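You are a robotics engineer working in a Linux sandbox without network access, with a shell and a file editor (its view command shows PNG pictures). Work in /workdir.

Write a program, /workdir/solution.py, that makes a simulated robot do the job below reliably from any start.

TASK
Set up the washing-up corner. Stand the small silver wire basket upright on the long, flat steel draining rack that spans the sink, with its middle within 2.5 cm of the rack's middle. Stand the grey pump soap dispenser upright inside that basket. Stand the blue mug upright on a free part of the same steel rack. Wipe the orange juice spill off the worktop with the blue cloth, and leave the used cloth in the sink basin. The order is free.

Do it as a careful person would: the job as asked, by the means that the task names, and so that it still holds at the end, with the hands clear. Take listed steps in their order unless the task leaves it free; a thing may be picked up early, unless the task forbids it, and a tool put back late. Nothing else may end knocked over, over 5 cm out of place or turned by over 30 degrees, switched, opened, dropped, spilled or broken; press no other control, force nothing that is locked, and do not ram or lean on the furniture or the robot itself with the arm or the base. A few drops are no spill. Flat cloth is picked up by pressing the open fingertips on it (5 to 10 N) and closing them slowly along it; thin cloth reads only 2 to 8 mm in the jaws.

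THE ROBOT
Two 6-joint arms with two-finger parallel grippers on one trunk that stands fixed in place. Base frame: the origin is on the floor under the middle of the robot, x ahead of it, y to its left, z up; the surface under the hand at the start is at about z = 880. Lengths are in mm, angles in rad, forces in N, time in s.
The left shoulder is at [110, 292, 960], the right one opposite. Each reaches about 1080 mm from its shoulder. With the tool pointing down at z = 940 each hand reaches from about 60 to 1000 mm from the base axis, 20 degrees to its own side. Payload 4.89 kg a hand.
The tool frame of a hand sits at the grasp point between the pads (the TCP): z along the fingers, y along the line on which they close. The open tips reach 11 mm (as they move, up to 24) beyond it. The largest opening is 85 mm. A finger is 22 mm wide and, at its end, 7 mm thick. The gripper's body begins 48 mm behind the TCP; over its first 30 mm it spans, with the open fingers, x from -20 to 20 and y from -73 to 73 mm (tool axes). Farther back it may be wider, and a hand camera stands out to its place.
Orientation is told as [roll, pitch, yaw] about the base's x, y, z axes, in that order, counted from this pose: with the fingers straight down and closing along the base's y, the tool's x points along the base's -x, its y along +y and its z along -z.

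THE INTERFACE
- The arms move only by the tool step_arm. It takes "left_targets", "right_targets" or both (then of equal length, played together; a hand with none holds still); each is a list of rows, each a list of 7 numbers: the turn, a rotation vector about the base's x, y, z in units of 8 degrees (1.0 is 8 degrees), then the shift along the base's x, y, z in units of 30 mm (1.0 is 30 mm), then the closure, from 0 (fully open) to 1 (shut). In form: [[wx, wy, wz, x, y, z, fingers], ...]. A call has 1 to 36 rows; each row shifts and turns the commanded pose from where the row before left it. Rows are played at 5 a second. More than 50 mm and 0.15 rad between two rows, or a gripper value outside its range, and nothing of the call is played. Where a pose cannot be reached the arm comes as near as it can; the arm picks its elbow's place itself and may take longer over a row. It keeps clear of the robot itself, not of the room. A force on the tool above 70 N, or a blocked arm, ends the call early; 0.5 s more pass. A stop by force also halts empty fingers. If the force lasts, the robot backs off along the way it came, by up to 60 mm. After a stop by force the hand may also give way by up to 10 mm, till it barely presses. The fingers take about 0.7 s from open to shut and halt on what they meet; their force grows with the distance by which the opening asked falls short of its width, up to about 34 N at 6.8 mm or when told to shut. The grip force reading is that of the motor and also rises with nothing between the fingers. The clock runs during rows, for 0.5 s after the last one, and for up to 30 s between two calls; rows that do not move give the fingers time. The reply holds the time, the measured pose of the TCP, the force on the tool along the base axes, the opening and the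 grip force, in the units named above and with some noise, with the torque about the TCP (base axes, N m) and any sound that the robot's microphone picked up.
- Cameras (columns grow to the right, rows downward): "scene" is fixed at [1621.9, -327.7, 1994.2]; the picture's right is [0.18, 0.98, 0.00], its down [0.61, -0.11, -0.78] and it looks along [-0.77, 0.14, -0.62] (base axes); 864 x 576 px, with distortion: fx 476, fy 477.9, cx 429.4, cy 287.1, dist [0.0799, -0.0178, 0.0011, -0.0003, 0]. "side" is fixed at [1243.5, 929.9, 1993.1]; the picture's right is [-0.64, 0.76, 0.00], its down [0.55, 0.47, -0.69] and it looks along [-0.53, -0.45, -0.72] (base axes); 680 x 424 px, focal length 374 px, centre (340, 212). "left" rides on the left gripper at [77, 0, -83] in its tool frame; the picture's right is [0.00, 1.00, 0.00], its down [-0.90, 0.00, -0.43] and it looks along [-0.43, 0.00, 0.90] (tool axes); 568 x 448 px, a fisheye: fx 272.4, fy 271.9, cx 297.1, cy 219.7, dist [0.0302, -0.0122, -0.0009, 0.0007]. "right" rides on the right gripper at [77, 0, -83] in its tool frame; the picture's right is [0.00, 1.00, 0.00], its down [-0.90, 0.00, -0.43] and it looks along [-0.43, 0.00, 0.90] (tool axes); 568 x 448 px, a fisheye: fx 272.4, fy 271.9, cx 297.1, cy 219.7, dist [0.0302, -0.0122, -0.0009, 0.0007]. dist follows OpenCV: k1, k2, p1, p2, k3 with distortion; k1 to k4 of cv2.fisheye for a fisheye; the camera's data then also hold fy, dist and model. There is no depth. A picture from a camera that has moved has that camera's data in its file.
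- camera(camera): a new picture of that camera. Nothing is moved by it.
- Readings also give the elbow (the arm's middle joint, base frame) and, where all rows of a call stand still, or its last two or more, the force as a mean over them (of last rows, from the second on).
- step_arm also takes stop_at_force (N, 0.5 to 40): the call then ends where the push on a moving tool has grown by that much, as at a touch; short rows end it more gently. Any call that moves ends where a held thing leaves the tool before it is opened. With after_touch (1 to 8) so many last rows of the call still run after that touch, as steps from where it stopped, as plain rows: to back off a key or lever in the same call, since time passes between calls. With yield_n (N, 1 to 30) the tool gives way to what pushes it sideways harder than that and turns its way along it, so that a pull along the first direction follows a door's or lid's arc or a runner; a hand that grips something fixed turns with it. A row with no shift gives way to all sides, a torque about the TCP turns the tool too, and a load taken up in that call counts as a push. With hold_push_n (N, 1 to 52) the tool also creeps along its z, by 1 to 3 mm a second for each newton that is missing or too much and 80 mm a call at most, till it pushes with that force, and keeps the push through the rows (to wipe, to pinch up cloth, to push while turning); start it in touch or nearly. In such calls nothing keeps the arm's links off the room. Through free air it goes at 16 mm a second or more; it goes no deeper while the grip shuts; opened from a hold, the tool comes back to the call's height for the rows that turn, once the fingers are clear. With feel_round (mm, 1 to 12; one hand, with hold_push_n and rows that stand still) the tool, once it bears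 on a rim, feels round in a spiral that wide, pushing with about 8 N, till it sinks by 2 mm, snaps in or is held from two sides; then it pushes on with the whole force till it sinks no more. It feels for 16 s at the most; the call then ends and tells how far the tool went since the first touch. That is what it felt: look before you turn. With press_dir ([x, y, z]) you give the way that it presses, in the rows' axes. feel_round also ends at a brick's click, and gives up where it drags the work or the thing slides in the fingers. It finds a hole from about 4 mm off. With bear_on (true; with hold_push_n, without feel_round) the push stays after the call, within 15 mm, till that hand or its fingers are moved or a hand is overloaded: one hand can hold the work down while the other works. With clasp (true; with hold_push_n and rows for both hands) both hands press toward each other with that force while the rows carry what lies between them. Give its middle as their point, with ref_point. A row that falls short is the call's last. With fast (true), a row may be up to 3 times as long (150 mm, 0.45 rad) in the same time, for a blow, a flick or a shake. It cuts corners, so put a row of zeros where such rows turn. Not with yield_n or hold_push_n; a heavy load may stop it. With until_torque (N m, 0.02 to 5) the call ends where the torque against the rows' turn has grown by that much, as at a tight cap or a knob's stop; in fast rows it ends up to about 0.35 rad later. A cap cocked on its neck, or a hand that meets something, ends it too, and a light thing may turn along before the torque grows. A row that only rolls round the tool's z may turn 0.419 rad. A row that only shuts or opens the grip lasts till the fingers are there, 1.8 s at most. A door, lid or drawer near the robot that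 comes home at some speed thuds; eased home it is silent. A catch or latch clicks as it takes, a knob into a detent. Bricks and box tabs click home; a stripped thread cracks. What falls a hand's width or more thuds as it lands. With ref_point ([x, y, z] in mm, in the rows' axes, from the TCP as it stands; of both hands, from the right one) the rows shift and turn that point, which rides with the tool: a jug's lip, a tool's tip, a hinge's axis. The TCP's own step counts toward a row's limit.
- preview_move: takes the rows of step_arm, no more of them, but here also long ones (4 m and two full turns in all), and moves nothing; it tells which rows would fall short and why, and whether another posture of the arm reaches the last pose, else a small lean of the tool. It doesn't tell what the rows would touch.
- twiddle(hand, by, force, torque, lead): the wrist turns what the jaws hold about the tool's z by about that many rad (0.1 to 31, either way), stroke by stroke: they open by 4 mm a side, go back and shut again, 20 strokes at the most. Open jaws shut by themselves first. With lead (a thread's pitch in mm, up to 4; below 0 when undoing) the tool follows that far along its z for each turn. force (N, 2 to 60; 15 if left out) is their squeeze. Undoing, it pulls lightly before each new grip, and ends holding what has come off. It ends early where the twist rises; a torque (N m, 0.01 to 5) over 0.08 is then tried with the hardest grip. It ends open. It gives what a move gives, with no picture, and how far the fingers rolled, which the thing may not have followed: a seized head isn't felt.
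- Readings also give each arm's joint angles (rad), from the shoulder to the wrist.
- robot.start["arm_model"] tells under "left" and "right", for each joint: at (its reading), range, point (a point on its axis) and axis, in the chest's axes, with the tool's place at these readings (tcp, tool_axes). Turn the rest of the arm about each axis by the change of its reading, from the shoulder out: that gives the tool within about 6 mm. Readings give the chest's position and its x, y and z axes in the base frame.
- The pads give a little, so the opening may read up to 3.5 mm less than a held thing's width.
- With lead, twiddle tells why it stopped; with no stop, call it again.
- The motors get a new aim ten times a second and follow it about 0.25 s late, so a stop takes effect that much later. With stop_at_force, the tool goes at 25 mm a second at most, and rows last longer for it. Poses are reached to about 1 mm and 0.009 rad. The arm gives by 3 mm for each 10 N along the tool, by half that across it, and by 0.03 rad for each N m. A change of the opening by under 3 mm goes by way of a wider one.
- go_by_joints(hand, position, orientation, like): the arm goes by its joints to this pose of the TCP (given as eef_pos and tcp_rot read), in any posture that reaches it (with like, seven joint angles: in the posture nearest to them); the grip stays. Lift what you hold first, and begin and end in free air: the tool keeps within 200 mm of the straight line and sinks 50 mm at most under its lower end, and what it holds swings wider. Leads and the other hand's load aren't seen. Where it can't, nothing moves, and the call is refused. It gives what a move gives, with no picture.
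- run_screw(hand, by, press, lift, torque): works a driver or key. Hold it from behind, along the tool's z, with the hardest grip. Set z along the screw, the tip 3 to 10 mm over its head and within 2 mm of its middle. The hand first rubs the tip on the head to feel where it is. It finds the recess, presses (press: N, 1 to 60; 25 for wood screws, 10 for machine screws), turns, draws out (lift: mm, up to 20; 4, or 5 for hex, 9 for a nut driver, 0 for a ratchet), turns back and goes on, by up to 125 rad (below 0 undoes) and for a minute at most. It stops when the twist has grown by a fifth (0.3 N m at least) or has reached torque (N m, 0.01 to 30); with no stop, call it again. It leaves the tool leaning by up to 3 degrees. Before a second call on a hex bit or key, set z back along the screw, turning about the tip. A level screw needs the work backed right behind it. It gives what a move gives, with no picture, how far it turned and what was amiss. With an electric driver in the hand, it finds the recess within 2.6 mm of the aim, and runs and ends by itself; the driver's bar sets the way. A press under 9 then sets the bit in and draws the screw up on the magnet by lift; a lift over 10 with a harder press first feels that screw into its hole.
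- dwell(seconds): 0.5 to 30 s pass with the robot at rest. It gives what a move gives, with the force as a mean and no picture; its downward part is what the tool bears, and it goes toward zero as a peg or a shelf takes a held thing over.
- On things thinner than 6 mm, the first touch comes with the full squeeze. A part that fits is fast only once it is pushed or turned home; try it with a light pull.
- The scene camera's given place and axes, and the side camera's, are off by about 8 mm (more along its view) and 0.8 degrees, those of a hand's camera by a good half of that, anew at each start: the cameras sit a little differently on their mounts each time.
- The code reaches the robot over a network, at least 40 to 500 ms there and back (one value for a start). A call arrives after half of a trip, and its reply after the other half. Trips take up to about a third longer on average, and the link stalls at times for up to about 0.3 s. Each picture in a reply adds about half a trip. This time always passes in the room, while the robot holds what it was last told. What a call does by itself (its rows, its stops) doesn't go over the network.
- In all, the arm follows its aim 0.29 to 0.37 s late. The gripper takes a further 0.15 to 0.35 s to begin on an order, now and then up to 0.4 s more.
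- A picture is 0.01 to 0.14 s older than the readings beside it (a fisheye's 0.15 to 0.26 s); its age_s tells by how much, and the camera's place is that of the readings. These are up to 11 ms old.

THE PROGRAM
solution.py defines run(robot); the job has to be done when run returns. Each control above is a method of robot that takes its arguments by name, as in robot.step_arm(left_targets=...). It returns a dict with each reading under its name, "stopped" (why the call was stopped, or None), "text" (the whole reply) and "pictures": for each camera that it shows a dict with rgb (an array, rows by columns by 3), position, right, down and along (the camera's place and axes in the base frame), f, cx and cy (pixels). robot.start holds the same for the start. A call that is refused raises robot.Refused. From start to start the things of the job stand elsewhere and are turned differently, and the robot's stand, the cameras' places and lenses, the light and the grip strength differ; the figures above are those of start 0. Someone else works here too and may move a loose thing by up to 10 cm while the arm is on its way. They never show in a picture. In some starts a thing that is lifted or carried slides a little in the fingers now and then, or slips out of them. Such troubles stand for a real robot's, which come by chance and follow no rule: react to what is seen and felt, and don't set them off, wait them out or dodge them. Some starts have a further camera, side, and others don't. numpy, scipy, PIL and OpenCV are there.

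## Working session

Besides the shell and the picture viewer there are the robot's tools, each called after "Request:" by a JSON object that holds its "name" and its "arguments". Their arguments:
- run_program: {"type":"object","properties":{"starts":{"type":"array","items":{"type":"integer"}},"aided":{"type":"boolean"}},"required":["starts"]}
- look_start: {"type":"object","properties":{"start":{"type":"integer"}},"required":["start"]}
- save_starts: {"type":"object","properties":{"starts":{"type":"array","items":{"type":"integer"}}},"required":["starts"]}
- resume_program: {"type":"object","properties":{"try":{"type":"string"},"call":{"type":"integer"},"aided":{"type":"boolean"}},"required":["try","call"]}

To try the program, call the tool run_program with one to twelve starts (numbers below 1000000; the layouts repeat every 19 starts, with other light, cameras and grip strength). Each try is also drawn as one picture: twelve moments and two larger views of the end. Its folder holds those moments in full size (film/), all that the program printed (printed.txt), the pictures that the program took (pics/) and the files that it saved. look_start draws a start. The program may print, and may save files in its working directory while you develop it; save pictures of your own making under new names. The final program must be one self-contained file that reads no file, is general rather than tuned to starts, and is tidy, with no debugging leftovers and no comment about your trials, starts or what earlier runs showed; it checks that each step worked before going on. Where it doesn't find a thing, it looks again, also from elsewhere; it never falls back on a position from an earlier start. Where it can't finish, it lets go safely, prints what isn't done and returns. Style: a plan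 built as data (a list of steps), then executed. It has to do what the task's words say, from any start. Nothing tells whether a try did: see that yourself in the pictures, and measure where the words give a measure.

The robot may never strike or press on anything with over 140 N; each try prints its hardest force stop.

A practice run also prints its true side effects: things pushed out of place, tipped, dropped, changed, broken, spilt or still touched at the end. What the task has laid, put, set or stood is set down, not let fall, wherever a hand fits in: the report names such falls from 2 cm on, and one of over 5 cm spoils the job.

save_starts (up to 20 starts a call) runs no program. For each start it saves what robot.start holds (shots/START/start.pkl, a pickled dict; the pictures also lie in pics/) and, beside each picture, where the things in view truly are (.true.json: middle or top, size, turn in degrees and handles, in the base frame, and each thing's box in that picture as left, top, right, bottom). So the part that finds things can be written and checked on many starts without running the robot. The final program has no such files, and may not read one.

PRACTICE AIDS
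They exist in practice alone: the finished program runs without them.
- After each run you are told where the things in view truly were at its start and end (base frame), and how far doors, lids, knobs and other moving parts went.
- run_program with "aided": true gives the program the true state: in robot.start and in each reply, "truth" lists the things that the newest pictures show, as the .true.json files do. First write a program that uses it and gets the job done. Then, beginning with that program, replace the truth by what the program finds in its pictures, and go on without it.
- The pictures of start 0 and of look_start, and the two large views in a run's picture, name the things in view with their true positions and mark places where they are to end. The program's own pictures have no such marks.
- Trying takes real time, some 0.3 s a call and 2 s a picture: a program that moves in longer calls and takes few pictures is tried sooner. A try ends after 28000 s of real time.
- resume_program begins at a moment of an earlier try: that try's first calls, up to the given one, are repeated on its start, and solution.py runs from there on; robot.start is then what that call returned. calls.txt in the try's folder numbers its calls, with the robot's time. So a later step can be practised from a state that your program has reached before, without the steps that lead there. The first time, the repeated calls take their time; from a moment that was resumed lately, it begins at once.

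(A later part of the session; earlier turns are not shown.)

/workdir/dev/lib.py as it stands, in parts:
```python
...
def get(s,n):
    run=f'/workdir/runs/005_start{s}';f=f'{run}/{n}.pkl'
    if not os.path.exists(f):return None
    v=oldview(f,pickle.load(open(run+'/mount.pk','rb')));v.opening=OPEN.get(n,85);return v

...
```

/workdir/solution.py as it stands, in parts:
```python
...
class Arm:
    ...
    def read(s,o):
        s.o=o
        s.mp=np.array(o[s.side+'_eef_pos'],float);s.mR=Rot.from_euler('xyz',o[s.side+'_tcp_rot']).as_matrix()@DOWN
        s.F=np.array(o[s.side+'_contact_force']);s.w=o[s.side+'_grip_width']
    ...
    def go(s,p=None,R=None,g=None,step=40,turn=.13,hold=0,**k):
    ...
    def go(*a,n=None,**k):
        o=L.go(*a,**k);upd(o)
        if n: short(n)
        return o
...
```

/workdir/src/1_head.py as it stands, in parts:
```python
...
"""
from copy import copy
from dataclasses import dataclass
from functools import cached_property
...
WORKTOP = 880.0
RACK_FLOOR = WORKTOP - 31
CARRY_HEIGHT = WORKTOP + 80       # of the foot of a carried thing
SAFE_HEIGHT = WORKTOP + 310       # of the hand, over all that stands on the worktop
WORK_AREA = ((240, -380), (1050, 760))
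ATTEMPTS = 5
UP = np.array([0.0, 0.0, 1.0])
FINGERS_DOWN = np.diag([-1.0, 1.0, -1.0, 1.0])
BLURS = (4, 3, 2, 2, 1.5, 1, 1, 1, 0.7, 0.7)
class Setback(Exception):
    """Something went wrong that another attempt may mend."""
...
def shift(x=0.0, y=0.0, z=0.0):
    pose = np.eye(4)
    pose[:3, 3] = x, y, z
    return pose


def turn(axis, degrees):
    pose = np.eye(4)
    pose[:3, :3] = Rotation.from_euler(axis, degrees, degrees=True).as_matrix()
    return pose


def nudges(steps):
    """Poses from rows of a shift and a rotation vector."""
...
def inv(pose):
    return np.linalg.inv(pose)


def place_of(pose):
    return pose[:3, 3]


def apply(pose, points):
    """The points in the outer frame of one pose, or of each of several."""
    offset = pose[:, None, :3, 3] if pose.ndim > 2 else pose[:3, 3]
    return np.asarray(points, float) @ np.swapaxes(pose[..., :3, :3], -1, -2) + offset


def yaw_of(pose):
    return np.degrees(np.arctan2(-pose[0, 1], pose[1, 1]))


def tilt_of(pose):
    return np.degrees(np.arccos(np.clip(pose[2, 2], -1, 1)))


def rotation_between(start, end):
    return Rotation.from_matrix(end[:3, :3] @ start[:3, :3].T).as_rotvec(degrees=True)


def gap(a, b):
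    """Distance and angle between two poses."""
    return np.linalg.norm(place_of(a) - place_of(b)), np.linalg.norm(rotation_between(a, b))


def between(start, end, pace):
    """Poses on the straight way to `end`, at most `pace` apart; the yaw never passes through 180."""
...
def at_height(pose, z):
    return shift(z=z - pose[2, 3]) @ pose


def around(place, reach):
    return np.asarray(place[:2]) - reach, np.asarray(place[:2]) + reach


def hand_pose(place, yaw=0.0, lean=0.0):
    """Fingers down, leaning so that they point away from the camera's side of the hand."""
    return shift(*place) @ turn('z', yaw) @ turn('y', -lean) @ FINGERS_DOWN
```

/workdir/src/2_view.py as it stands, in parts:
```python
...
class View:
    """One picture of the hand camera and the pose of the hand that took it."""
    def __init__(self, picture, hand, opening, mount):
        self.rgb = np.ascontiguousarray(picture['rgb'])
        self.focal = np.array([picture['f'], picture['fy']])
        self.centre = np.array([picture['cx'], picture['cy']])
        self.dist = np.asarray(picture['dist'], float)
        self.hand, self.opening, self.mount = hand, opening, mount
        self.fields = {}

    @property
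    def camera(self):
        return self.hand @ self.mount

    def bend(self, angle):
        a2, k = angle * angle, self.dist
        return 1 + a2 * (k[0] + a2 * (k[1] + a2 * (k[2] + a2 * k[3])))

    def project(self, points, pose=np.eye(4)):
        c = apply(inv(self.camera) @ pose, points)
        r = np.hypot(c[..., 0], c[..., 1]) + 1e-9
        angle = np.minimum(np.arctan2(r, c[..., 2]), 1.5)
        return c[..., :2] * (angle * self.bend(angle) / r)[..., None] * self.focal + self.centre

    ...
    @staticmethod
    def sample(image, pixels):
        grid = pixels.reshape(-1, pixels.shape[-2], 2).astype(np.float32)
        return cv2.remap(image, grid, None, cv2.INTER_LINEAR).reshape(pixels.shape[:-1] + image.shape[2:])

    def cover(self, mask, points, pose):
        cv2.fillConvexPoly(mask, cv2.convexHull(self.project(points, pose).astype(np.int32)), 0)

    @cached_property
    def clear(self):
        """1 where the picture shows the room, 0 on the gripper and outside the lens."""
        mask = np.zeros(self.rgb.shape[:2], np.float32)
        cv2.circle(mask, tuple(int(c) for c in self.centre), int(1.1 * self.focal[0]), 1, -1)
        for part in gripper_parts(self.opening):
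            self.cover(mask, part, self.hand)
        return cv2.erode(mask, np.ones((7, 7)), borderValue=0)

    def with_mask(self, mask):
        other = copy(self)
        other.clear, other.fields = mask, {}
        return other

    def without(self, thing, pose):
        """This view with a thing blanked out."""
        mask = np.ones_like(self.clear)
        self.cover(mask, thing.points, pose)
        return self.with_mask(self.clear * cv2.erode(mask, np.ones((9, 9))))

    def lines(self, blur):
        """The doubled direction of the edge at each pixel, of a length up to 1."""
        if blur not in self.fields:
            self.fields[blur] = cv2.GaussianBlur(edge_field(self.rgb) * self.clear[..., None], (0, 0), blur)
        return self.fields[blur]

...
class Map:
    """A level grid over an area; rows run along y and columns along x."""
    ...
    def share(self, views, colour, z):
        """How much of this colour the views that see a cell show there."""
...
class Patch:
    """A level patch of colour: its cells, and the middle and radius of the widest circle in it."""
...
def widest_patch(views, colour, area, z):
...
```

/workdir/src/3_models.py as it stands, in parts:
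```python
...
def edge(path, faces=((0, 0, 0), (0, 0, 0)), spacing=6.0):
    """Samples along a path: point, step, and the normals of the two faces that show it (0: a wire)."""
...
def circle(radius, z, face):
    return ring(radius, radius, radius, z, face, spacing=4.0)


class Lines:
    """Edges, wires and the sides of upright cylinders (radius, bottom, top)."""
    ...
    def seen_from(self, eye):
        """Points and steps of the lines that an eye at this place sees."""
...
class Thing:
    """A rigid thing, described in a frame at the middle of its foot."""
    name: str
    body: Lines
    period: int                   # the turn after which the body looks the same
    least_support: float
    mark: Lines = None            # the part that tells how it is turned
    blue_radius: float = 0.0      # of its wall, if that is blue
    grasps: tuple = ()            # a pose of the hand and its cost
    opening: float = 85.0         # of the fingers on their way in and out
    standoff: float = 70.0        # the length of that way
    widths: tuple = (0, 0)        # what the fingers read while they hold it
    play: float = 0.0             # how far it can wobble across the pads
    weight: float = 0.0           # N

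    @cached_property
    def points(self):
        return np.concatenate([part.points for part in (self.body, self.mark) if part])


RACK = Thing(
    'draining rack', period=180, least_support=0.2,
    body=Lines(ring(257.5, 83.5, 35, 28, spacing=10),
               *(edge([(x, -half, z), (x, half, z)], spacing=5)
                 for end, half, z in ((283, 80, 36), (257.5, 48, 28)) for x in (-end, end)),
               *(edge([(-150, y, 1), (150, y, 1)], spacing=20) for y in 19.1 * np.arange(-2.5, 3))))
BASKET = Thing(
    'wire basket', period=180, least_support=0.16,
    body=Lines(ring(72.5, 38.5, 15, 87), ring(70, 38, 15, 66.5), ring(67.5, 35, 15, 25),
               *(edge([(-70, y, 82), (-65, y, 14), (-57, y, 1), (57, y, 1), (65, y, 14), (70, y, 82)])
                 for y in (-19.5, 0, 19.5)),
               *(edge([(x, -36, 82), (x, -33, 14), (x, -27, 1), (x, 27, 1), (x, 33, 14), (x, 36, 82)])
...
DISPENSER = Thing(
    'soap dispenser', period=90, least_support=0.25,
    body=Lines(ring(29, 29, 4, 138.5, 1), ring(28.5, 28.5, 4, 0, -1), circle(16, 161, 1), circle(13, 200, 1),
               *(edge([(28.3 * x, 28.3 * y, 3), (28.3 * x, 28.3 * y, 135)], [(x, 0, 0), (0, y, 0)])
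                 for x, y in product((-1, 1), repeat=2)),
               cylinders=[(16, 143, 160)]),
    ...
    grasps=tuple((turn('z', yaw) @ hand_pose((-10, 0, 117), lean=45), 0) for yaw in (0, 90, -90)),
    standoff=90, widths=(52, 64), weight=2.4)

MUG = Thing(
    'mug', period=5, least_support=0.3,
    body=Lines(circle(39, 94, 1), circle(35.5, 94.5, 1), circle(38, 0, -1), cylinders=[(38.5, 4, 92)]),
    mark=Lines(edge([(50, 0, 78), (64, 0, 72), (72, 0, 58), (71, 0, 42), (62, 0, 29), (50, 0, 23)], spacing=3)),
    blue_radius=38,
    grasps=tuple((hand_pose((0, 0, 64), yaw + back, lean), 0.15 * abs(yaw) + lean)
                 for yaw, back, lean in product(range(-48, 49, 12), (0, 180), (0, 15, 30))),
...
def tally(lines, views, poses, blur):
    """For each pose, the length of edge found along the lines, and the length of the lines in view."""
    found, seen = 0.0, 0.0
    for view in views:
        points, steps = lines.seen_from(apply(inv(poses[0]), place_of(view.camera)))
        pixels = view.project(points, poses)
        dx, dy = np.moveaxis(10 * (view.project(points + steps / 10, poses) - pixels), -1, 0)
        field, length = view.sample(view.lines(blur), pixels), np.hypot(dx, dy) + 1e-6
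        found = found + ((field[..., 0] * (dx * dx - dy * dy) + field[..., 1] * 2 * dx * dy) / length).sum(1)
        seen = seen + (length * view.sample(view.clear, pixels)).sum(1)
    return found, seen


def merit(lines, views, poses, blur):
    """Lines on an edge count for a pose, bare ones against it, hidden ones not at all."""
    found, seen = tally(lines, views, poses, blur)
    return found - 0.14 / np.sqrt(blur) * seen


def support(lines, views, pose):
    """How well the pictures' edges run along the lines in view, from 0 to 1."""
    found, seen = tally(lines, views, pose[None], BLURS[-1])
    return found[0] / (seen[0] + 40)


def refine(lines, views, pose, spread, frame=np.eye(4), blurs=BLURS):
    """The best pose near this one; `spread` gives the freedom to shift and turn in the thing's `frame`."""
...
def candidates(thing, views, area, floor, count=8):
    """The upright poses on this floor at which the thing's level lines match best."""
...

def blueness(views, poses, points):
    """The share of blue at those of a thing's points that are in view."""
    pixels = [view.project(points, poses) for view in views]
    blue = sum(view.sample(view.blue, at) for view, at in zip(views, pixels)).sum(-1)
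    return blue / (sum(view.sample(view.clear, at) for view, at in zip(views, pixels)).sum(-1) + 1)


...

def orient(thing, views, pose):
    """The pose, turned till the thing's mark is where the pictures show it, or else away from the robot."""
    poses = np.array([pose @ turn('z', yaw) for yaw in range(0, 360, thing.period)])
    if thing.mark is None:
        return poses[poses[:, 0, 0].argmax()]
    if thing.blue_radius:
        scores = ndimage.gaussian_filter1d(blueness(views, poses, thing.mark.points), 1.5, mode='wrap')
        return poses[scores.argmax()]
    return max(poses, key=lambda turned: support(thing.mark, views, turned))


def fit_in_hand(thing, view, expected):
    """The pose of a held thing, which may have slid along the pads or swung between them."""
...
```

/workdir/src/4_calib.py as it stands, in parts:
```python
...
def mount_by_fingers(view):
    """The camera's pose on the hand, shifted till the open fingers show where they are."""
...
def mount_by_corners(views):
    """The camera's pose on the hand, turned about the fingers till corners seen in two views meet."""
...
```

```bash
cd /workdir && python - <<'E'
m=open('src/3_models.py').read()
def sub(a,b):
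    global m
    assert m.count(a)==1,a
    m=m.replace(a,b)
sub('''    """For each pose, the length of edge found along the lines, and the length of the lines in view."""
    found, seen = 0.0, 0.0
''','''    """For each pose, in pixels: the edge found along the lines, the lines in view, and all lines."""
    found, seen, total = 0.0, 0.0, 0.0
''')
sub('''        seen = seen + (length * view.sample(view.clear, pixels)).sum(1)
    return found, seen
''','''        seen, total = seen + (length * view.sample(view.clear, pixels)).sum(1), total + length.sum(1)
    return found, seen, total
''')
sub("    found, seen = tally(lines, views, poses, blur)\n","    found, seen, _ = tally(lines, views, poses, blur)\n")
sub('''    found, seen = tally(lines, views, pose[None], BLURS[-1])
    return found[0] / (seen[0] + 40)''','''    found, seen, total = np.ravel(tally(lines, views, pose[None], BLURS[-1]))
    return found / (0.8 * seen + 0.2 * total)''')
a=m.index("def blueness");b=m.index("def orient")
m=m[:a]+'''def blueness(lines, views, pose):
    """The share of blue on those of the lines that are in view; a half if none are."""
    blue, seen = 0.5, 1.0
    for view in views:
        points, _ = lines.seen_from(apply(inv(pose), place_of(view.camera)))
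        if len(points):
            pixels = view.project(points, pose)
            blue, seen = blue + view.sample(view.blue, pixels).sum(), seen + view.sample(view.clear, pixels).sum()
    return blue / seen


def best_fit(thing, views, poses, believed=None):
    """The most convincing of these rough poses, refined on its floor, or None; a believed pose wins ties."""
    spin = 0 if thing.period < 10 else min(4, 300 / np.abs(thing.points[:, :2]).max())
    best, best_score = None, 0.0
    for pose, bonus in [(pose, 1.0) for pose in poses] + [(believed, 1.15)] * (believed is not None):
        pose = refine(thing.body, views, pose, (4, 4, 0, 0, 0, spin))
        score = support(thing.body, views, pose)
        if score > thing.least_support and bonus * score > best_score:
            if thing.blue_wall is None or blueness(thing.blue_wall, views, pose) > 0.35:
                best, best_score = pose, bonus * score
    return best


'''+m[b:]
sub('''    if thing.blue_radius:
        scores = ndimage.gaussian_filter1d(blueness(views, poses, thing.mark.points), 1.5, mode='wrap')
        return poses[scores.argmax()]''','''    if thing.blue_wall:
        scores = [blueness(thing.mark, views, turned) for turned in poses]
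        return poses[ndimage.gaussian_filter1d(scores, 1.5, mode='wrap').argmax()]''')
sub("    blue_radius: float = 0.0      # of its wall, if that is blue\n","    blue_wall: Lines = None       # where it must look blue\n")
sub("    blue_radius=38,\n","    blue_wall=Lines(circle(36, 20, -1), circle(36, 45, -1)),\n")
sub("    standoff: float = 70.0        # the length of that way\n","    standoffs: tuple = (70,)      # where on that way the hand stops to look\n")
sub("standoff=90,","standoffs=(165, 90),")
open('src/3_models.py','w').write(m)
v=open('src/2_view.py').read()
v=v.replace("    @property\n    def blue","    @cached_property\n    def blue").replace("    @property\n    def orange","    @cached_property\n    def orange").replace("    @property\n    def pale","    @cached_property\n    def pale")
v=v.replace('''        other = copy(self)
        other.clear, other.fields = mask, {}
        return other''','''        other = View(self.picture, self.hand, self.opening, self.mount)
        other.clear = mask
        return other''').replace("        self.rgb = np.ascontiguousarray(picture['rgb'])\n","        self.picture, self.rgb = picture, np.ascontiguousarray(picture['rgb'])\n")
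open('src/2_view.py','w').write(v)
h=open('src/1_head.py').read().replace("from copy import copy\n","");open('src/1_head.py','w').write(h)
E
cat > src/5_arm.py <<'E'


# ---------------------------------------------------------------- the arm

class Arm:
    """One arm, moved to poses; every move starts from the pose that was last read."""

    def __init__(self, robot, side):
        self.robot, self.side, self.closure = robot, side, 0.0
        self.note(robot.start)
        picture = robot.start['pictures'][side]
        camera = shift(*picture['position'])
        camera[:3, :3] = Rotation.from_matrix(np.transpose([picture[k] for k in ('right', 'down', 'along')])).as_matrix()
        self.mount = inv(self.pose) @ camera

    def note(self, reply):
        self.reply = reply
        self.pose = shift(*reply[f'{self.side}_eef_pos'])
        self.pose[:3, :3] = Rotation.from_euler('xyz', reply[f'{self.side}_tcp_rot']).as_matrix() @ FINGERS_DOWN[:3, :3]
        self.opening = reply[f'{self.side}_grip_width']

    def rows(self, poses):
        """Rows that lead from the present pose through these."""
        return [[*map(float, rotation_between(a, b) / 8), *map(float, (place_of(b) - place_of(a)) / 30), self.closure]
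                for a, b in zip([self.pose, *poses], poses)]

    def play(self, rows, **options):
        """Plays the rows; True if a touch that was asked for ended them."""
        for first in range(0, len(rows), 36):
            self.note(self.robot.step_arm(**{f'{self.side}_targets': rows[first:first + 36]}, **options))
            stopped = self.reply['stopped']
            if stopped and 'stop_at_force' in options and 'as much as was asked' in stopped:
                return True
            if stopped:
                raise Setback(stopped)
        return False

    def move(self, pose, pace=45):
        if max(gap(self.pose, pose)) > 0.5:
            self.play(self.rows(between(self.pose, pose, pace) + [pose]))

    def settle(self, pose):
        """Moves there and takes out what error is left."""
        for _ in range(3):
            if max(gap(self.pose, pose)) > 0.7:
                self.move(pose, 20)
        if max(gap(self.pose, pose)) > 4:
            raise Setback('the hand does not get where it should')

    def feel(self, pose, force, pace=5):
        """Moves slowly; True if it touched something on the way."""
        return self.play(self.rows(between(self.pose, pose, pace)), stop_at_force=force)

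    def rise(self):
        self.move(at_height(self.pose, max(self.pose[2, 3], SAFE_HEIGHT)))

    def travel(self, pose):
        """Goes there over the top of everything."""
        self.rise()
        self.move(at_height(pose, max(pose[2, 3], SAFE_HEIGHT)))
        self.move(pose)

    def reaches(self, *poses):
        way = [step for a, b in zip([self.pose, *poses], poses) for step in between(a, b, 400)]
        return 'every row is in reach' in self.robot.preview_move(**{f'{self.side}_targets': self.rows(way)})['text']

    def grip(self, opening):
        self.closure = float(1 - opening / 85)
        self.play(self.rows([self.pose]))

    def pinch(self, force):
        """Shuts the fingers slowly while their tips press on what lies under them."""
        closures = [self.closure] * 3 + [*np.linspace(self.closure, 1, 11)[1:], 1, 1]
        self.closure = 1.0
        self.play([[0.0] * 6 + [float(closure)] for closure in closures], hold_push_n=force)

    def load(self):
        """The weight that hangs on the hand, in N."""
        self.play(self.rows([self.pose] * 8))
        return -self.reply[f'{self.side}_mean force'][2]

    def look(self):
        picture = self.robot.camera(camera=self.side)['pictures'][self.side]
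        return View(picture, self.pose, self.opening, self.mount)

    def viewpoint(self, place, yaw, slant, height=WORKTOP + 420):
        """A pose from which the camera sees this place over the fingers, looking `slant` off the plumb line."""
        back = (height - place[2]) * np.tan(np.radians(slant))
        camera = apply(shift(*place[:2], height) @ turn('z', yaw), (-back, 0, 0))
        pose = hand_pose((0, 0, 0), yaw, slant - 15)
        return shift(*camera - apply(pose, place_of(self.mount))) @ pose


def hand_balls(opening):
    """Centres and radii of balls that hold the hand, in the tool frame."""
    y = opening / 2
    fingers = [(0, side * out, z, radius) for side in (-1, 1)
               for out, z, radius in ((y + 3, 5, 11), (y + 4, -15, 12), (y + 13, -42, 20), (45, -68, 21))]
    return np.array(fingers + [(0, 0, z, 45) for z in (-105, -145, -190, -240)] + [(45, 0, -115, 28), (80, 0, -100, 28)])


def clearance(balls, poses, columns):
    """The least distance between balls carried through these poses and columns given by their tops."""
    if not len(columns):
        return np.inf
    offsets = apply(np.array(poses), balls[:, :3])[..., None, :] - columns
    offsets[..., 2] = np.maximum(offsets[..., 2], 0)
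    return (np.linalg.norm(offsets, axis=-1) - balls[:, 3:]).min()


def crowding(balls, poses, columns):
    """A cost that grows fast as the clearance falls under 35 mm."""
    return max(0.0, 35 - clearance(balls, poses, columns)) ** 2 / 4
E
cat > src/6_scene.py <<'E'


# ---------------------------------------------------------------- what is where

class Scene:
    """Where the things were last seen, and the looking that keeps this true."""

    SURVEY = (((440, 520), 0, -15), ((740, 420), 0, -25), ((640, 200), -45, -10),
              ((450, 190), -90, 0), ((480, -30), -90, -25), ((430, -80), 0, -15))
    SURVEY_SHIFTS = ((0, 0), (-70, 90), (60, -70))

    def __init__(self, arm):
        self.arm = arm
        self.poses, self.cloth, self.spill, self.tall = {}, None, None, np.zeros((0, 3))
        self.surveys = 0

    def missing(self):
        found = {thing.name: thing in self.poses for thing in (RACK, BASKET, DISPENSER, MUG)}
        return [name for name, known in {**found, 'cloth': self.cloth, 'spill': self.spill}.items() if not known]

    def survey(self):
        """Looks over the whole worktop, each time from other places, for whatever is missing."""
        offset, views = self.SURVEY_SHIFTS[self.surveys % len(self.SURVEY_SHIFTS)], []
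        self.arm.grip(85)
        for place, yaw, lean in self.SURVEY:
            self.arm.travel(hand_pose((*np.add(place, offset), WORKTOP + 350), yaw, lean))
            views.append(self.arm.look())
        if not self.surveys:
            views = self.remount(views, mount_by_fingers(views[0]))
            views = self.remount(views, mount_by_corners(views))
        self.surveys += 1
        for thing in (RACK, BASKET, DISPENSER, MUG):
            if thing not in self.poses:
                self.search(thing, views, WORK_AREA)
        self.cloth = self.cloth or self.find_cloth(views, WORK_AREA, WORKTOP)
        if self.spill is None:
            patch = widest_patch(views, 'orange', WORK_AREA, WORKTOP)
            self.spill = patch if patch.radius > 15 else None
        self.tall = self.find_tall(views)

    def remount(self, views, mount):
        self.arm.mount = mount
        return [View(view.picture, view.hand, view.opening, mount) for view in views]

    def floor_at(self, place):
        if RACK not in self.poses:
            return WORKTOP
        return RACK_FLOOR if all(np.abs(apply(inv(self.poses[RACK]), place)[:2]) < (245, 75)) else WORKTOP

    def search(self, thing, views, area, believed=None):
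        """Notes where these views show the thing in this area, or forgets it; True if found."""
        if thing is RACK:
            rough = candidates(thing, views, area, RACK_FLOOR)
        else:
            rough = [pose for floor in (WORKTOP, RACK_FLOOR) for pose in candidates(thing, views, area, floor)
                     if self.floor_at(place_of(pose)) == floor]
        pose = best_fit(thing, views, rough, believed)
        if pose is None:
            self.poses.pop(thing, None)
        else:
            self.poses[thing] = orient(thing, views, pose)
        return pose is not None

    def look_at(self, place):
        """Two views of a place from well above and from different sides."""
        views = []
        for options in ([(0, 0), (0, 15), (0, 30), (0, 45)], [(-70, 25), (-45, 35), (-30, 45)]):
            poses = [self.arm.viewpoint(place, yaw, slant) for yaw, slant in options]
            self.arm.rise()
            self.arm.travel(next((pose for pose in poses if self.arm.reaches(pose)), poses[-1]))
            views.append(self.arm.look())
        return views

    def locate(self, thing, *others):
        """Finds a thing anew, and with the same views some others near it; returns the views."""
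        views = self.look_at(place_of(self.poses[thing])) if thing in self.poses else []
        for one in (*others, thing):
            if one in self.poses and views:
                self.search(one, views, around(place_of(self.poses[one]), 140), self.poses[one])
        if any(one not in self.poses for one in (thing, *others)):
            self.survey()
        for one in (thing, *others):
            if one not in self.poses:
                raise Setback(f'the {one.name} is not to be seen')
        return views

    def confirm(self, thing, view):
        """Sharpens a thing's pose with a close view, or finds that it is no longer there."""
        old = self.poses[thing]
        rivals = [] if thing is RACK else candidates(thing, [view], around(place_of(old), 110), old[2, 3], 5)
        pose = best_fit(thing, [view], rivals, old)
        if pose is None or gap(pose, old)[0] > (20 if thing is RACK else 8):
            raise Setback(f'the {thing.name} is no longer where it was')
        if thing is not RACK:
            self.poses[thing] = min((pose @ turn('z', yaw) for yaw in range(0, 360, thing.period)),
                                    key=lambda turned: gap(turned, old)[1])

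    def neighbours(self, thing):
        return [one for one, pose in self.poses.items() if one not in (thing, RACK) and thing in self.poses
                and gap(pose, self.poses[thing])[0] < 200]

    def find_cloth(self, views, area, floor):
        if MUG in self.poses:
            views = [view.without(MUG, self.poses[MUG]) for view in views]
        patch = widest_patch(views, 'blue', area, floor + 14)
        flat = (Map(around(patch.middle, 10), 5.0).share(views, 'blue', floor + 150) < 0.9).any() or len(views) < 3
        return patch if patch.radius > 25 and (flat or patch.radius > 50) else None

    def find_tall(self, views):
        """Columns where something blue stands that is higher than the mug."""
        grid = Map(WORK_AREA, 6.0)
        mask = np.all([grid.share(views, 'blue', WORKTOP + z) > 0.6 for z in (15, 60, 105)], 0)
        places = grid.places(ndimage.binary_dilation(mask) & ~ndimage.binary_erosion(mask))
        for middle, radius in ([(place_of(self.poses[MUG]), 62)] * (MUG in self.poses) if MUG in self.poses else []) + (
                [(self.cloth.middle, 130)] if self.cloth else []):
            places = places[np.linalg.norm(places - middle[:2], axis=1) > radius]
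        return np.column_stack([places, np.full(len(places), WORKTOP + 240)])

    def columns(self, *but):
        """The tops of columns that fill all known things but these."""
        return np.concatenate([self.tall] + [apply(pose, thing.points[::2]) for thing, pose in self.poses.items()
                                             if thing is not RACK and thing not in but])
E
cat > src/7_skills.py <<'E'


# ---------------------------------------------------------------- moving rigid things

class Carrier:
    """Picks rigid things up and sets them down, watching how they sit in the fingers."""

    def __init__(self, arm, scene):
        self.arm, self.scene = arm, scene
        self.thing = None             # in the fingers
        self.in_hand = None           # its pose in the tool frame
        self.origin = None            # its pose before it was picked up

    def hand_for(self, pose):
        return pose @ inv(self.in_hand)

    def choose(self, options, margin=15):
        """Of (cost, poses of the hand, result) the cheapest result whose poses are well within reach."""
        for _, poses, result in sorted(options, key=lambda option: option[0]):
            if -135 <= yaw_of(poses[0]) <= 120 and self.arm.reaches(*poses, shift(margin) @ poses[-1]):
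                return result
        raise Setback('it is out of reach')

    def choose_grasp(self, thing):
        pose, columns, options = self.scene.poses[thing], self.scene.columns(thing), []
        for grasp, cost in thing.grasps:
            hand = pose @ grasp
            way = [hand @ shift(z=-back) for back in np.linspace(thing.standoffs[0], 0, 5)]
            way += [shift(z=rise) @ near for near in (way[0], hand) for rise in (40, 80)]
            cost += crowding(hand_balls(thing.opening), way, columns) + 0.1 * abs(yaw_of(hand) + 20)
            cost += 100 * max(0.0, -hand[0, 2]) + 20 * max(0.0, hand[1, 2])
            options.append((cost, [way[0], hand, way[-1]], grasp))
        return self.choose(options)

    def pick(self, thing):
        arm, scene = self.arm, self.scene
        scene.locate(thing, *scene.neighbours(thing))
        grasp = self.choose_grasp(thing)
        arm.grip(thing.opening)
        arm.travel(scene.poses[thing] @ grasp @ shift(z=-thing.standoffs[0]))
        for back in thing.standoffs:
            arm.move(scene.poses[thing] @ grasp @ shift(z=-back), 30)
            scene.confirm(thing, arm.look())
        ready = scene.poses[thing] @ grasp @ shift(z=-thing.standoffs[-1])
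        arm.settle(ready)
        if arm.feel(scene.poses[thing] @ grasp, 7, pace=10):
            arm.move(ready, 20)
            raise Setback(f'the fingers met something on their way to the {thing.name}')
        self.thing, self.in_hand, self.origin = thing, inv(grasp), scene.poses[thing]
        arm.grip(0)
        self.check_width()
        arm.move(shift(z=CARRY_HEIGHT - self.origin[2, 3]) @ arm.pose, 15)
        self.check_hold(slide=18, swing=9)

    def check_width(self):
        if not self.thing.widths[0] <= self.arm.opening <= self.thing.widths[1]:
            raise Setback(f'the {self.thing.name} is not properly between the fingers')

    def check_hold(self, slide=25, swing=15):
        """Measures how the thing sits in the fingers now; returns the view."""
        self.check_width()
        view = self.arm.look()
        pose = fit_in_hand(self.thing, view, view.hand @ self.in_hand)
        slid, swung = gap(pose, view.hand @ self.in_hand)
        seen = support(self.thing.body, [view], pose) > 1.2 * self.thing.least_support
        if seen:
            self.in_hand = inv(view.hand) @ pose
        if not seen or slid > slide or swung > swing:
            raise Setback(f'the {self.thing.name} has slipped in the fingers')
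        return view

    def load_balls(self):
        points = apply(self.in_hand, self.thing.points[::6])
        return np.concatenate([hand_balls(self.arm.opening), np.column_stack([points, np.full(len(points), 4)])])

    def route(self, endings, *ignored):
        """The best way, low if there is room, that ends in one of these lists of hand poses."""
        start, balls, columns, options = self.arm.pose, self.load_balls(), self.scene.columns(self.thing, *ignored), []
        for ending in endings:
            ways = [[*ending], [shift(z=200) @ start, shift(z=200) @ ending[0], *ending]]
            ways += [[shift(130 * np.cos(a), 130 * np.sin(a)) @ start, *ending] for a in np.radians(range(90, 271, 45))]
            for way in ways:
                poses = [step for a, b in zip([start, *way], way) for step in between(a, b, 40)]
                options.append((4 * len(poses) + crowding(balls, poses[2:] or poses, columns), way))
        return min(options, key=lambda option: option[0])[1]

    def choose_spot(self, base, spots):
        columns, options = self.scene.columns(self.thing, base), []
        for spot in spots:
            hand = self.hand_for(self.scene.poses[base] @ spot)
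            way = [hand, shift(z=110) @ hand]
            options.append((0.3 * abs(yaw_of(hand)) + crowding(self.load_balls(), way, columns), way, spot))
        return self.choose(options)

    def place(self, base, spots):
        """Carries the thing over one of these spots on the base, and sets it down there."""
        arm, scene, thing = self.arm, self.scene, self.thing
        spot = self.choose_spot(base, spots)

        def hover():
            return self.hand_for(at_height(scene.poses[base] @ spot, CARRY_HEIGHT))

        endings = [[shift(back, -130) @ hover(), hover()] for back in (-110, -190)]
        for pose in self.route(endings, base)[:-1]:
            arm.move(pose, 30)
        view = self.check_hold()
        scene.confirm(base, view.without(thing, view.hand @ self.in_hand))
        for _ in range(3):
            arm.move(hover(), 30)
            self.check_hold()
            if max(gap(arm.pose, hover())) < 5:
                break
        arm.settle(hover())
        goal = self.hand_for(scene.poses[base] @ spot)
        touched = self.lower(goal)
        if not touched or arm.pose[2, 3] > goal[2, 3] + 22:
            arm.move(hover(), 15)
            raise Setback(f'the {thing.name} does not come to rest where it should')
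        self.release()

    def lower(self, goal):
        """Lowers the thing till it touches, at most a little below this pose of the hand."""
        force = 2.5 + 0.6 * self.thing.weight
        return self.arm.feel(shift(z=18) @ goal, force) or self.arm.feel(shift(z=-22) @ goal, force, pace=2.5)

    def release(self):
        arm, thing = self.arm, self.thing
        pose = arm.pose @ self.in_hand
        self.scene.poses[thing] = shift(*place_of(pose)[:2], self.scene.floor_at(place_of(pose))) @ turn('z', yaw_of(pose))
        self.thing = None
        arm.grip(thing.opening)
        arm.move(arm.pose @ shift(z=-thing.standoffs[-1]), 20)

    def put_back(self):
        """Lets go of the thing after a setback; if it still hangs, only once it stands where it stood."""
        arm, thing = self.arm, self.thing
        lifted = (arm.pose @ self.in_hand)[2, 3] > self.origin[2, 3] + 3 or arm.load() > 0.5
        if lifted and arm.opening > 1.5 and arm.load() > 0.4 * thing.weight:
            if np.linalg.norm((place_of(arm.pose @ self.in_hand) - place_of(self.origin))[:2]) > 70:
                arm.move(shift(z=40) @ arm.pose, 15)
                for pose in self.route([[self.hand_for(at_height(self.origin, CARRY_HEIGHT + 40))]]):
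                    arm.move(pose, 25)
            self.stand_where_it_hangs()
        self.release()

    def stand_where_it_hangs(self):
        """Lowers the thing onto its lowest edge and tips it upright about that edge."""
        arm, force = self.arm, 2.5 + 0.6 * self.thing.weight
        arm.feel(shift(z=self.origin[2, 3] - 25 - (arm.pose @ self.in_hand)[2, 3]) @ arm.pose, force, pace=3)
        view = arm.look()
        pose = fit_in_hand(self.thing, view, view.hand @ self.in_hand)
        if tilt_of(pose) > 6 and support(self.thing.body, [view], pose) > self.thing.least_support:
            points = apply(pose, self.thing.points)
            lowest = points[points[:, 2] < points[:, 2].min() + 3].mean(0)
            pivot = lowest + pose[:3, 2] * (self.origin[2, 3] - lowest[2]) / pose[2, 2]
            righting = nudges([0, 0, 0, *rotation_between(pose, turn('z', yaw_of(pose)))])[0]
            arm.move(shift(*pivot + 3 * UP) @ righting @ shift(*-pivot) @ arm.pose, 8)
            arm.feel(shift(z=-25) @ arm.pose, force, pace=2.5)
            self.in_hand = inv(view.hand) @ pose


# ---------------------------------------------------------------- the cloth

class Wiper:
    """Pinches up the cloth, wipes with it and lays it down."""

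    def __init__(self, arm, scene):
        self.arm, self.scene, self.holding = arm, scene, False

    def has_cloth(self):
        if self.holding:
            view = self.arm.look()
            ahead = view.project([(x, y, 20) for x in (15, 25, 35) for y in (-12, 0, 12)], view.hand)
            self.holding = self.arm.opening > 1 and view.sample(view.pale, ahead).mean() < 0.6
            if not self.holding:
                self.scene.cloth = None
                self.arm.grip(85)
        return self.holding

    def pick(self):
        arm, scene = self.arm, self.scene
        if scene.cloth:
            place = scene.cloth.middle
            scene.cloth = scene.find_cloth(scene.look_at(place), around(place, 220), place[2] - 14)
        if not scene.cloth:
            scene.survey()
        if not scene.cloth:
            raise Setback('the cloth is not to be seen')
        place = scene.cloth.middle
        arm.grip(85)
        arm.travel(hand_pose(place + 130 * UP))
        scene.cloth = scene.find_cloth([arm.look()], around(place, 220), place[2] - 14)
        if not scene.cloth or np.linalg.norm(scene.cloth.middle - place) > 35:
            raise Setback('the cloth is no longer where it was')
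        arm.move(hand_pose(place + 55 * UP), 25)
        if not arm.feel(hand_pose(place - 15 * UP), 5) or arm.pose[2, 3] > place[2] + 30:
            raise Setback('the fingertips do not come down on the cloth')
        arm.pinch(7)
        self.holding = True
        arm.move(shift(z=100) @ arm.pose, 20)
        arm.move(hand_pose(place + 230 * UP), 30)
        if not self.has_cloth():
            raise Setback('the cloth did not come along')

    def carry(self, pose):
        """Takes the cloth there, picking it up first if need be."""
        if not self.holding:
            self.pick()
        self.arm.move(at_height(self.arm.pose, max(self.arm.pose[2, 3], pose[2, 3])), 30)
        self.arm.move(at_height(pose, self.arm.pose[2, 3]), 35)
        if not self.has_cloth():
            raise Setback('the cloth has slipped out')

    def wipe(self, cells):
        """Rubs the cloth to and fro over these places on the worktop."""
        arm, (low, high) = self.arm, (cells.min(0), cells.max(0))
        lanes = np.linspace(low[0], high[0], 2 * int((high[0] - low[0]) / 30 + 1) + 1)[1::2]
        ends = (low[1] - 25, high[1] + 15)
        corners = [(x, y) for x in lanes for y in (*ends, ends[0])]
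        self.carry(hand_pose((*corners[0], WORKTOP + 240)))
        arm.move(hand_pose((*corners[0], WORKTOP + 70)), 25)
        if not arm.feel(hand_pose((*corners[0], WORKTOP + 10)), 4):
            raise Setback('the cloth does not meet the worktop')
        arm.play(arm.rows([arm.pose] * 2), hold_push_n=6)
        for corner in corners[1:]:
            arm.play(arm.rows(between(arm.pose, hand_pose((*corner, arm.pose[2, 3])), 12)), hold_push_n=6)
        arm.move(at_height(arm.pose, WORKTOP + 270), 30)

    def lay_down(self, place, floor_below):
        """Lowers the cloth over this place till it lies on a floor lower than `floor_below`, and lets go."""
        arm = self.arm
        self.carry(hand_pose((*place[:2], SAFE_HEIGHT), lean=-8))
        arm.move(at_height(arm.pose, WORKTOP + 70), 30)
        if not arm.feel(at_height(arm.pose, WORKTOP - 200), 4) or arm.pose[2, 3] > floor_below + 30:
            raise Setback('the cloth does not come to lie where it should')
        landing = place_of(arm.pose) - 15 * UP
        self.holding, self.scene.cloth = False, Patch(landing[None, :2], landing, 0.0)
        arm.grip(70)
        arm.move(shift(z=120) @ arm.pose, 20)
        arm.rise()
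E
cat > src/8_plan.py <<'E'


# ---------------------------------------------------------------- the plan

class Job:
    def __init__(self, robot):
        self.arm, self.idle_arm = Arm(robot, 'left'), Arm(robot, 'right')
        self.scene = Scene(self.arm)
        self.carrier, self.wiper = Carrier(self.arm, self.scene), Wiper(self.arm, self.scene)

    def recover(self):
        """Gets the hand into free air, and rid of any rigid thing."""
        if self.carrier.thing:
            self.carrier.put_back()
        self.arm.rise()


class Survey:
    text = 'find the things'

    def do(self, job):
        job.idle_arm.travel(hand_pose((330, -680, WORKTOP + 400)))
        job.scene.survey()

    def holds(self, job):
        return not job.scene.missing()


@dataclass
class Stand:
    text: str
    thing: Thing
    base: Thing
    spots: list                   # poses on the base to choose from
    middle: tuple                 # of the oval on the base in which it has to end
    radii: tuple

    def do(self, job):
        job.scene.locate(self.base)
        job.carrier.pick(self.thing)
        job.carrier.place(self.base, self.spots)

    def holds(self, job):
        views = job.scene.locate(self.thing, self.base) or job.scene.locate(self.thing, self.base)
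        pose = refine(self.thing.body, views, job.scene.poses[self.thing], (2, 2, 3, 2, 2, 1), shift(z=50))
        x, y, z = apply(inv(job.scene.poses[self.base]), place_of(pose))
        return tilt_of(pose) < 8 and abs(z) < 14 and np.linalg.norm(np.subtract((x, y), self.middle) / self.radii) < 1


@dataclass
class Wipe:
    text: str
    left: np.ndarray = None       # where juice was last seen

    def do(self, job):
        job.wiper.wipe(job.scene.spill.cells if self.left is None else self.left)

    def holds(self, job):
        spill = job.scene.spill
        grid = Map((spill.cells.min(0) - 35, spill.cells.max(0) + 35), 2.0)
        for side in (270, -270) if job.wiper.holding else (0, 130):
            job.arm.travel(hand_pose((spill.middle[0], spill.middle[1] + side, SAFE_HEIGHT)))
            view = job.arm.look()
            orange, pale = (grid.share([view], colour, WORKTOP) > 0.5 for colour in ('orange', 'pale'))
            if orange.sum() * grid.cell ** 2 > 40:
                self.left = grid.places(orange)
                return False
            if pale.mean() > 0.9:
                return True
        return False


@dataclass
class Stow:
    text: str

    def do(self, job):
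        rack = job.scene.poses[RACK]
        side = -np.sign(apply(inv(rack), job.scene.spill.middle)[1])
        job.wiper.lay_down(apply(rack, (-95, side * 280, 0)), floor_below=WORKTOP - 100)

    def holds(self, job):
        scene = job.scene
        if job.wiper.holding or not scene.cloth or scene.cloth.middle[2] > WORKTOP - 80:
            return False
        place = scene.cloth.middle
        job.arm.travel(job.arm.viewpoint(place, 0, 0))
        scene.cloth = scene.find_cloth([job.arm.look()], around(place, 120), place[2] - 14)
        return scene.cloth is not None


def make_plan():
    return [
        Survey(),
        Stand('stand the basket in the middle of the rack', BASKET, RACK,
              [turn('z', yaw) for yaw in (0, 180)], middle=(0, 0), radii=(17, 17)),
        Stand('stand the soap dispenser in the basket', DISPENSER, BASKET,
              [shift(20, 0, 3) @ turn('z', yaw) for yaw in range(0, 360, 90)], middle=(0, 0), radii=(55, 20)),
        Stand('stand the mug on a free part of the rack', MUG, RACK,
              [shift(-165) @ turn('z', yaw) for yaw in range(0, 360, 10)], middle=(-165, 0), radii=(60, 35)),
        Wipe('wipe the spill off with the cloth'),
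        Stow('leave the cloth in the sink'),
    ]


def carry_out(step, job):
    """Does a step till its check holds; True if it does."""
    for _ in range(ATTEMPTS):
        try:
            step.do(job)
            if step.holds(job):
                return True
        except Setback as setback:
            print(f'{step.text}: {setback}')
            job.recover()
    return False


def run(robot):
    job, plan = Job(robot), make_plan()
    undone = [step for step in plan if not carry_out(step, job)]
    for step in undone:
        print(f'Not done: {step.text}')
E
cat > dev/hook.py <<'E'


# ======================================================= DEV HOOK
import pickle as _pk, time as _tm, traceback as _tb
np.set_printoptions(precision=1, suppress=True, linewidth=200)
_LOG = []; _T = {}; _now = [0.0]; _F = []
def _log(*a):
    if not _F: _F.append(open('log.txt', 'w'))
    print(f'[{len(_LOG)} t{_now[0]:.0f}]', *a, file=_F[0], flush=True)
class _Rec:
    def __init__(s, r): s._r = r; s.start = r.start; s.Refused = r.Refused
    def __getattr__(s, n):
        f = getattr(s._r, n)
        def call(**k):
            o = f(**k); _LOG.append((n, k, o)); _now[0] = o.get('time') or _now[0]
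            for t in o.get('truth') or []: _T[t['name']] = t
            if n == 'step_arm':
                extra = [l for l in o['text'].split('\n') if not l.startswith(('left_', 'right_', 'chest', 'time', 'left j', 'right j'))]
                if extra: _log('   TEXT', str(extra)[:230], o['left_eef_pos'], o['left_contact_force'])
            return o
        return call
def _true(th):
    n = {RACK: 'wire draining rack', BASKET: 'wire sponge basket', DISPENSER: 'soap dispenser', MUG: 'mug'}[th]; t = _T.get(n)
    if t is None: return None
    if th is RACK: return shift(*t['top']) @ turn('z', t['yaw'] + 90)
    if th is BASKET: return shift(*t['top']) @ turn('z', t['yaw']) @ shift(-35, 0, -4)
    if th is DISPENSER: return shift(*t['centre']) @ turn('z', t['yaw'] - 90) @ shift(0, 0, -79)
    return shift(*t['centre']) @ turn('z', t['yaw']) @ shift(-19, 0, -47)
def _sp(p, th=None):
    if p is None: return 'None'
    s = f'{place_of(p)} y{yaw_of(p):.0f} t{tilt_of(p):.1f}'
    q = _true(th) if th else None
    return s + (f' ERR {place_of(p) - place_of(q)} {(yaw_of(p) - yaw_of(q) + 180) % 360 - 180:.0f}' if q is not None else '')
def _wrap(owner, name, after=None, before=None):
    f = getattr(owner, name) if owner else globals()[name]
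    def g(*a, **k):
        if before: before(*a, **k)
        try: r = f(*a, **k)
        except Setback as e:
            if not getattr(e, 'logged', 0): _log('SETBACK', name, e); e.logged = 1
            raise
        if after: after(r, *a, **k)
        return r
    if owner: setattr(owner, name, g)
    else: globals()[name] = g
_wrap(None, 'best_fit', lambda r, th, v, *a: _log('  fit', th.name, len(v), _sp(r, th), '' if r is None else f'{support(th.body, v, r):.2f}'))
_wrap(None, 'orient', lambda r, th, *a: _log('  orient', _sp(r, th)) if th is not RACK else 0)
_wrap(None, 'fit_in_hand', lambda r, th, v, e: _log('  hand', th.name, _sp(r, th), f'{support(th.body, [v], r):.2f}', np.array(gap(r, e)), 'w', v.opening))
_wrap(None, 'widest_patch', lambda r, v, c, *a: _log('  patch', c, len(v), r.middle, round(r.radius), len(r.cells) * 9))
_wrap(Scene, 'survey', lambda r, s: _log('survey done; tall', len(s.tall), s.tall.mean(0) if len(s.tall) else '', 'mount', place_of(s.arm.mount)))
_wrap(Scene, 'confirm'); _wrap(Scene, 'locate')
_wrap(Carrier, 'choose_grasp', lambda r, s, th: _log('grasp', th.name, _sp(s.scene.poses[th] @ r), 'clear', round(clearance(hand_balls(th.opening), [s.scene.poses[th] @ r], s.scene.columns(th)))))
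_wrap(Carrier, 'route', lambda r, s, *a: _log('route', [_sp(p) for p in r]))
_wrap(Carrier, 'lower', lambda r, s, g: _log('lower', r, 'dz', round(s.arm.pose[2, 3] - g[2, 3], 1), s.arm.reply['left_contact_force']))
for _n in ('pick', 'place', 'put_back', 'stand_where_it_hangs', 'release'): _wrap(Carrier, _n, None, lambda s, *a, n=_n: _log(n))
for _n in ('pick', 'wipe', 'lay_down'): _wrap(Wiper, _n, None, lambda s, *a, n=_n: _log('cloth', n))
_wrap(Wiper, 'has_cloth', lambda r, s: _log('has_cloth', r, s.arm.opening))
_wrap(Arm, 'load', lambda r, s: _log('load', r))
_wrap(Arm, 'grip', lambda r, s, o: _log('  grip', o, s.opening))
for _c in (Survey, Stand, Wipe, Stow): _wrap(_c, 'holds', lambda r, s, j: _log('HOLDS', s.text, r))
_run = run; _plan = make_plan
def make_plan(): return [s for i, s in enumerate(_plan()) if i in _STEPS]
def run(robot):
    t0 = _tm.time(); c0 = _tm.process_time()
    try: _run(_Rec(robot))
    except BaseException:
        _log(_tb.format_exc()); raise
    finally:
        _log('END real', round(_tm.time() - t0), 'cpu', round(_tm.process_time() - c0), 'pics', sum(n == 'camera' for n, _, _ in _LOG))
        if not getattr(robot, 'replay', 0): _pk.dump((robot.start, _LOG), open('calls.pk', 'wb'))
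E
cat > dev/build.sh <<'E'
#!/bin/bash
# build.sh            -> final solution;  build.sh "0,1,2,3" -> with the dev hook and these steps
cd /workdir; cat src/*.py > solution.py
if [ -n "$1" ]; then cat dev/hook.py >> solution.py; echo "_STEPS = ($1,)" >> solution.py; fi
python -c "import solution"; rm -rf __pycache__; wc -l solution.py
E
chmod +x dev/build.sh; dev/build.sh 0,1,2,3; python dev/t9.py 2>&1 | cut -c1-260
```

```text
1236 solution.py
2 cloth [ 459. -188.  893.] 72 spill [378. 316. 881.] 28 3735
Traceback (most recent call last):
  File "/workdir/dev/t9.py", line 17, in <module>
    other=max([support(M.body,[v],q) for q in (settle_upright(M,[v],c) for c in C) if gap(q,p0)[0]>12],default=0)
                                              ^^^^^^^^^^^^^^^^^^^^^^^^^^^^^^^^^^^^
  File "/workdir/dev/t9.py", line 17, in <genexpr>
    other=max([support(M.body,[v],q) for q in (settle_upright(M,[v],c) for c in C) if gap(q,p0)[0]>12],default=0)
                                               ^^^^^^^^^^^^^^
NameError: name 'settle_upright' is not defined
```

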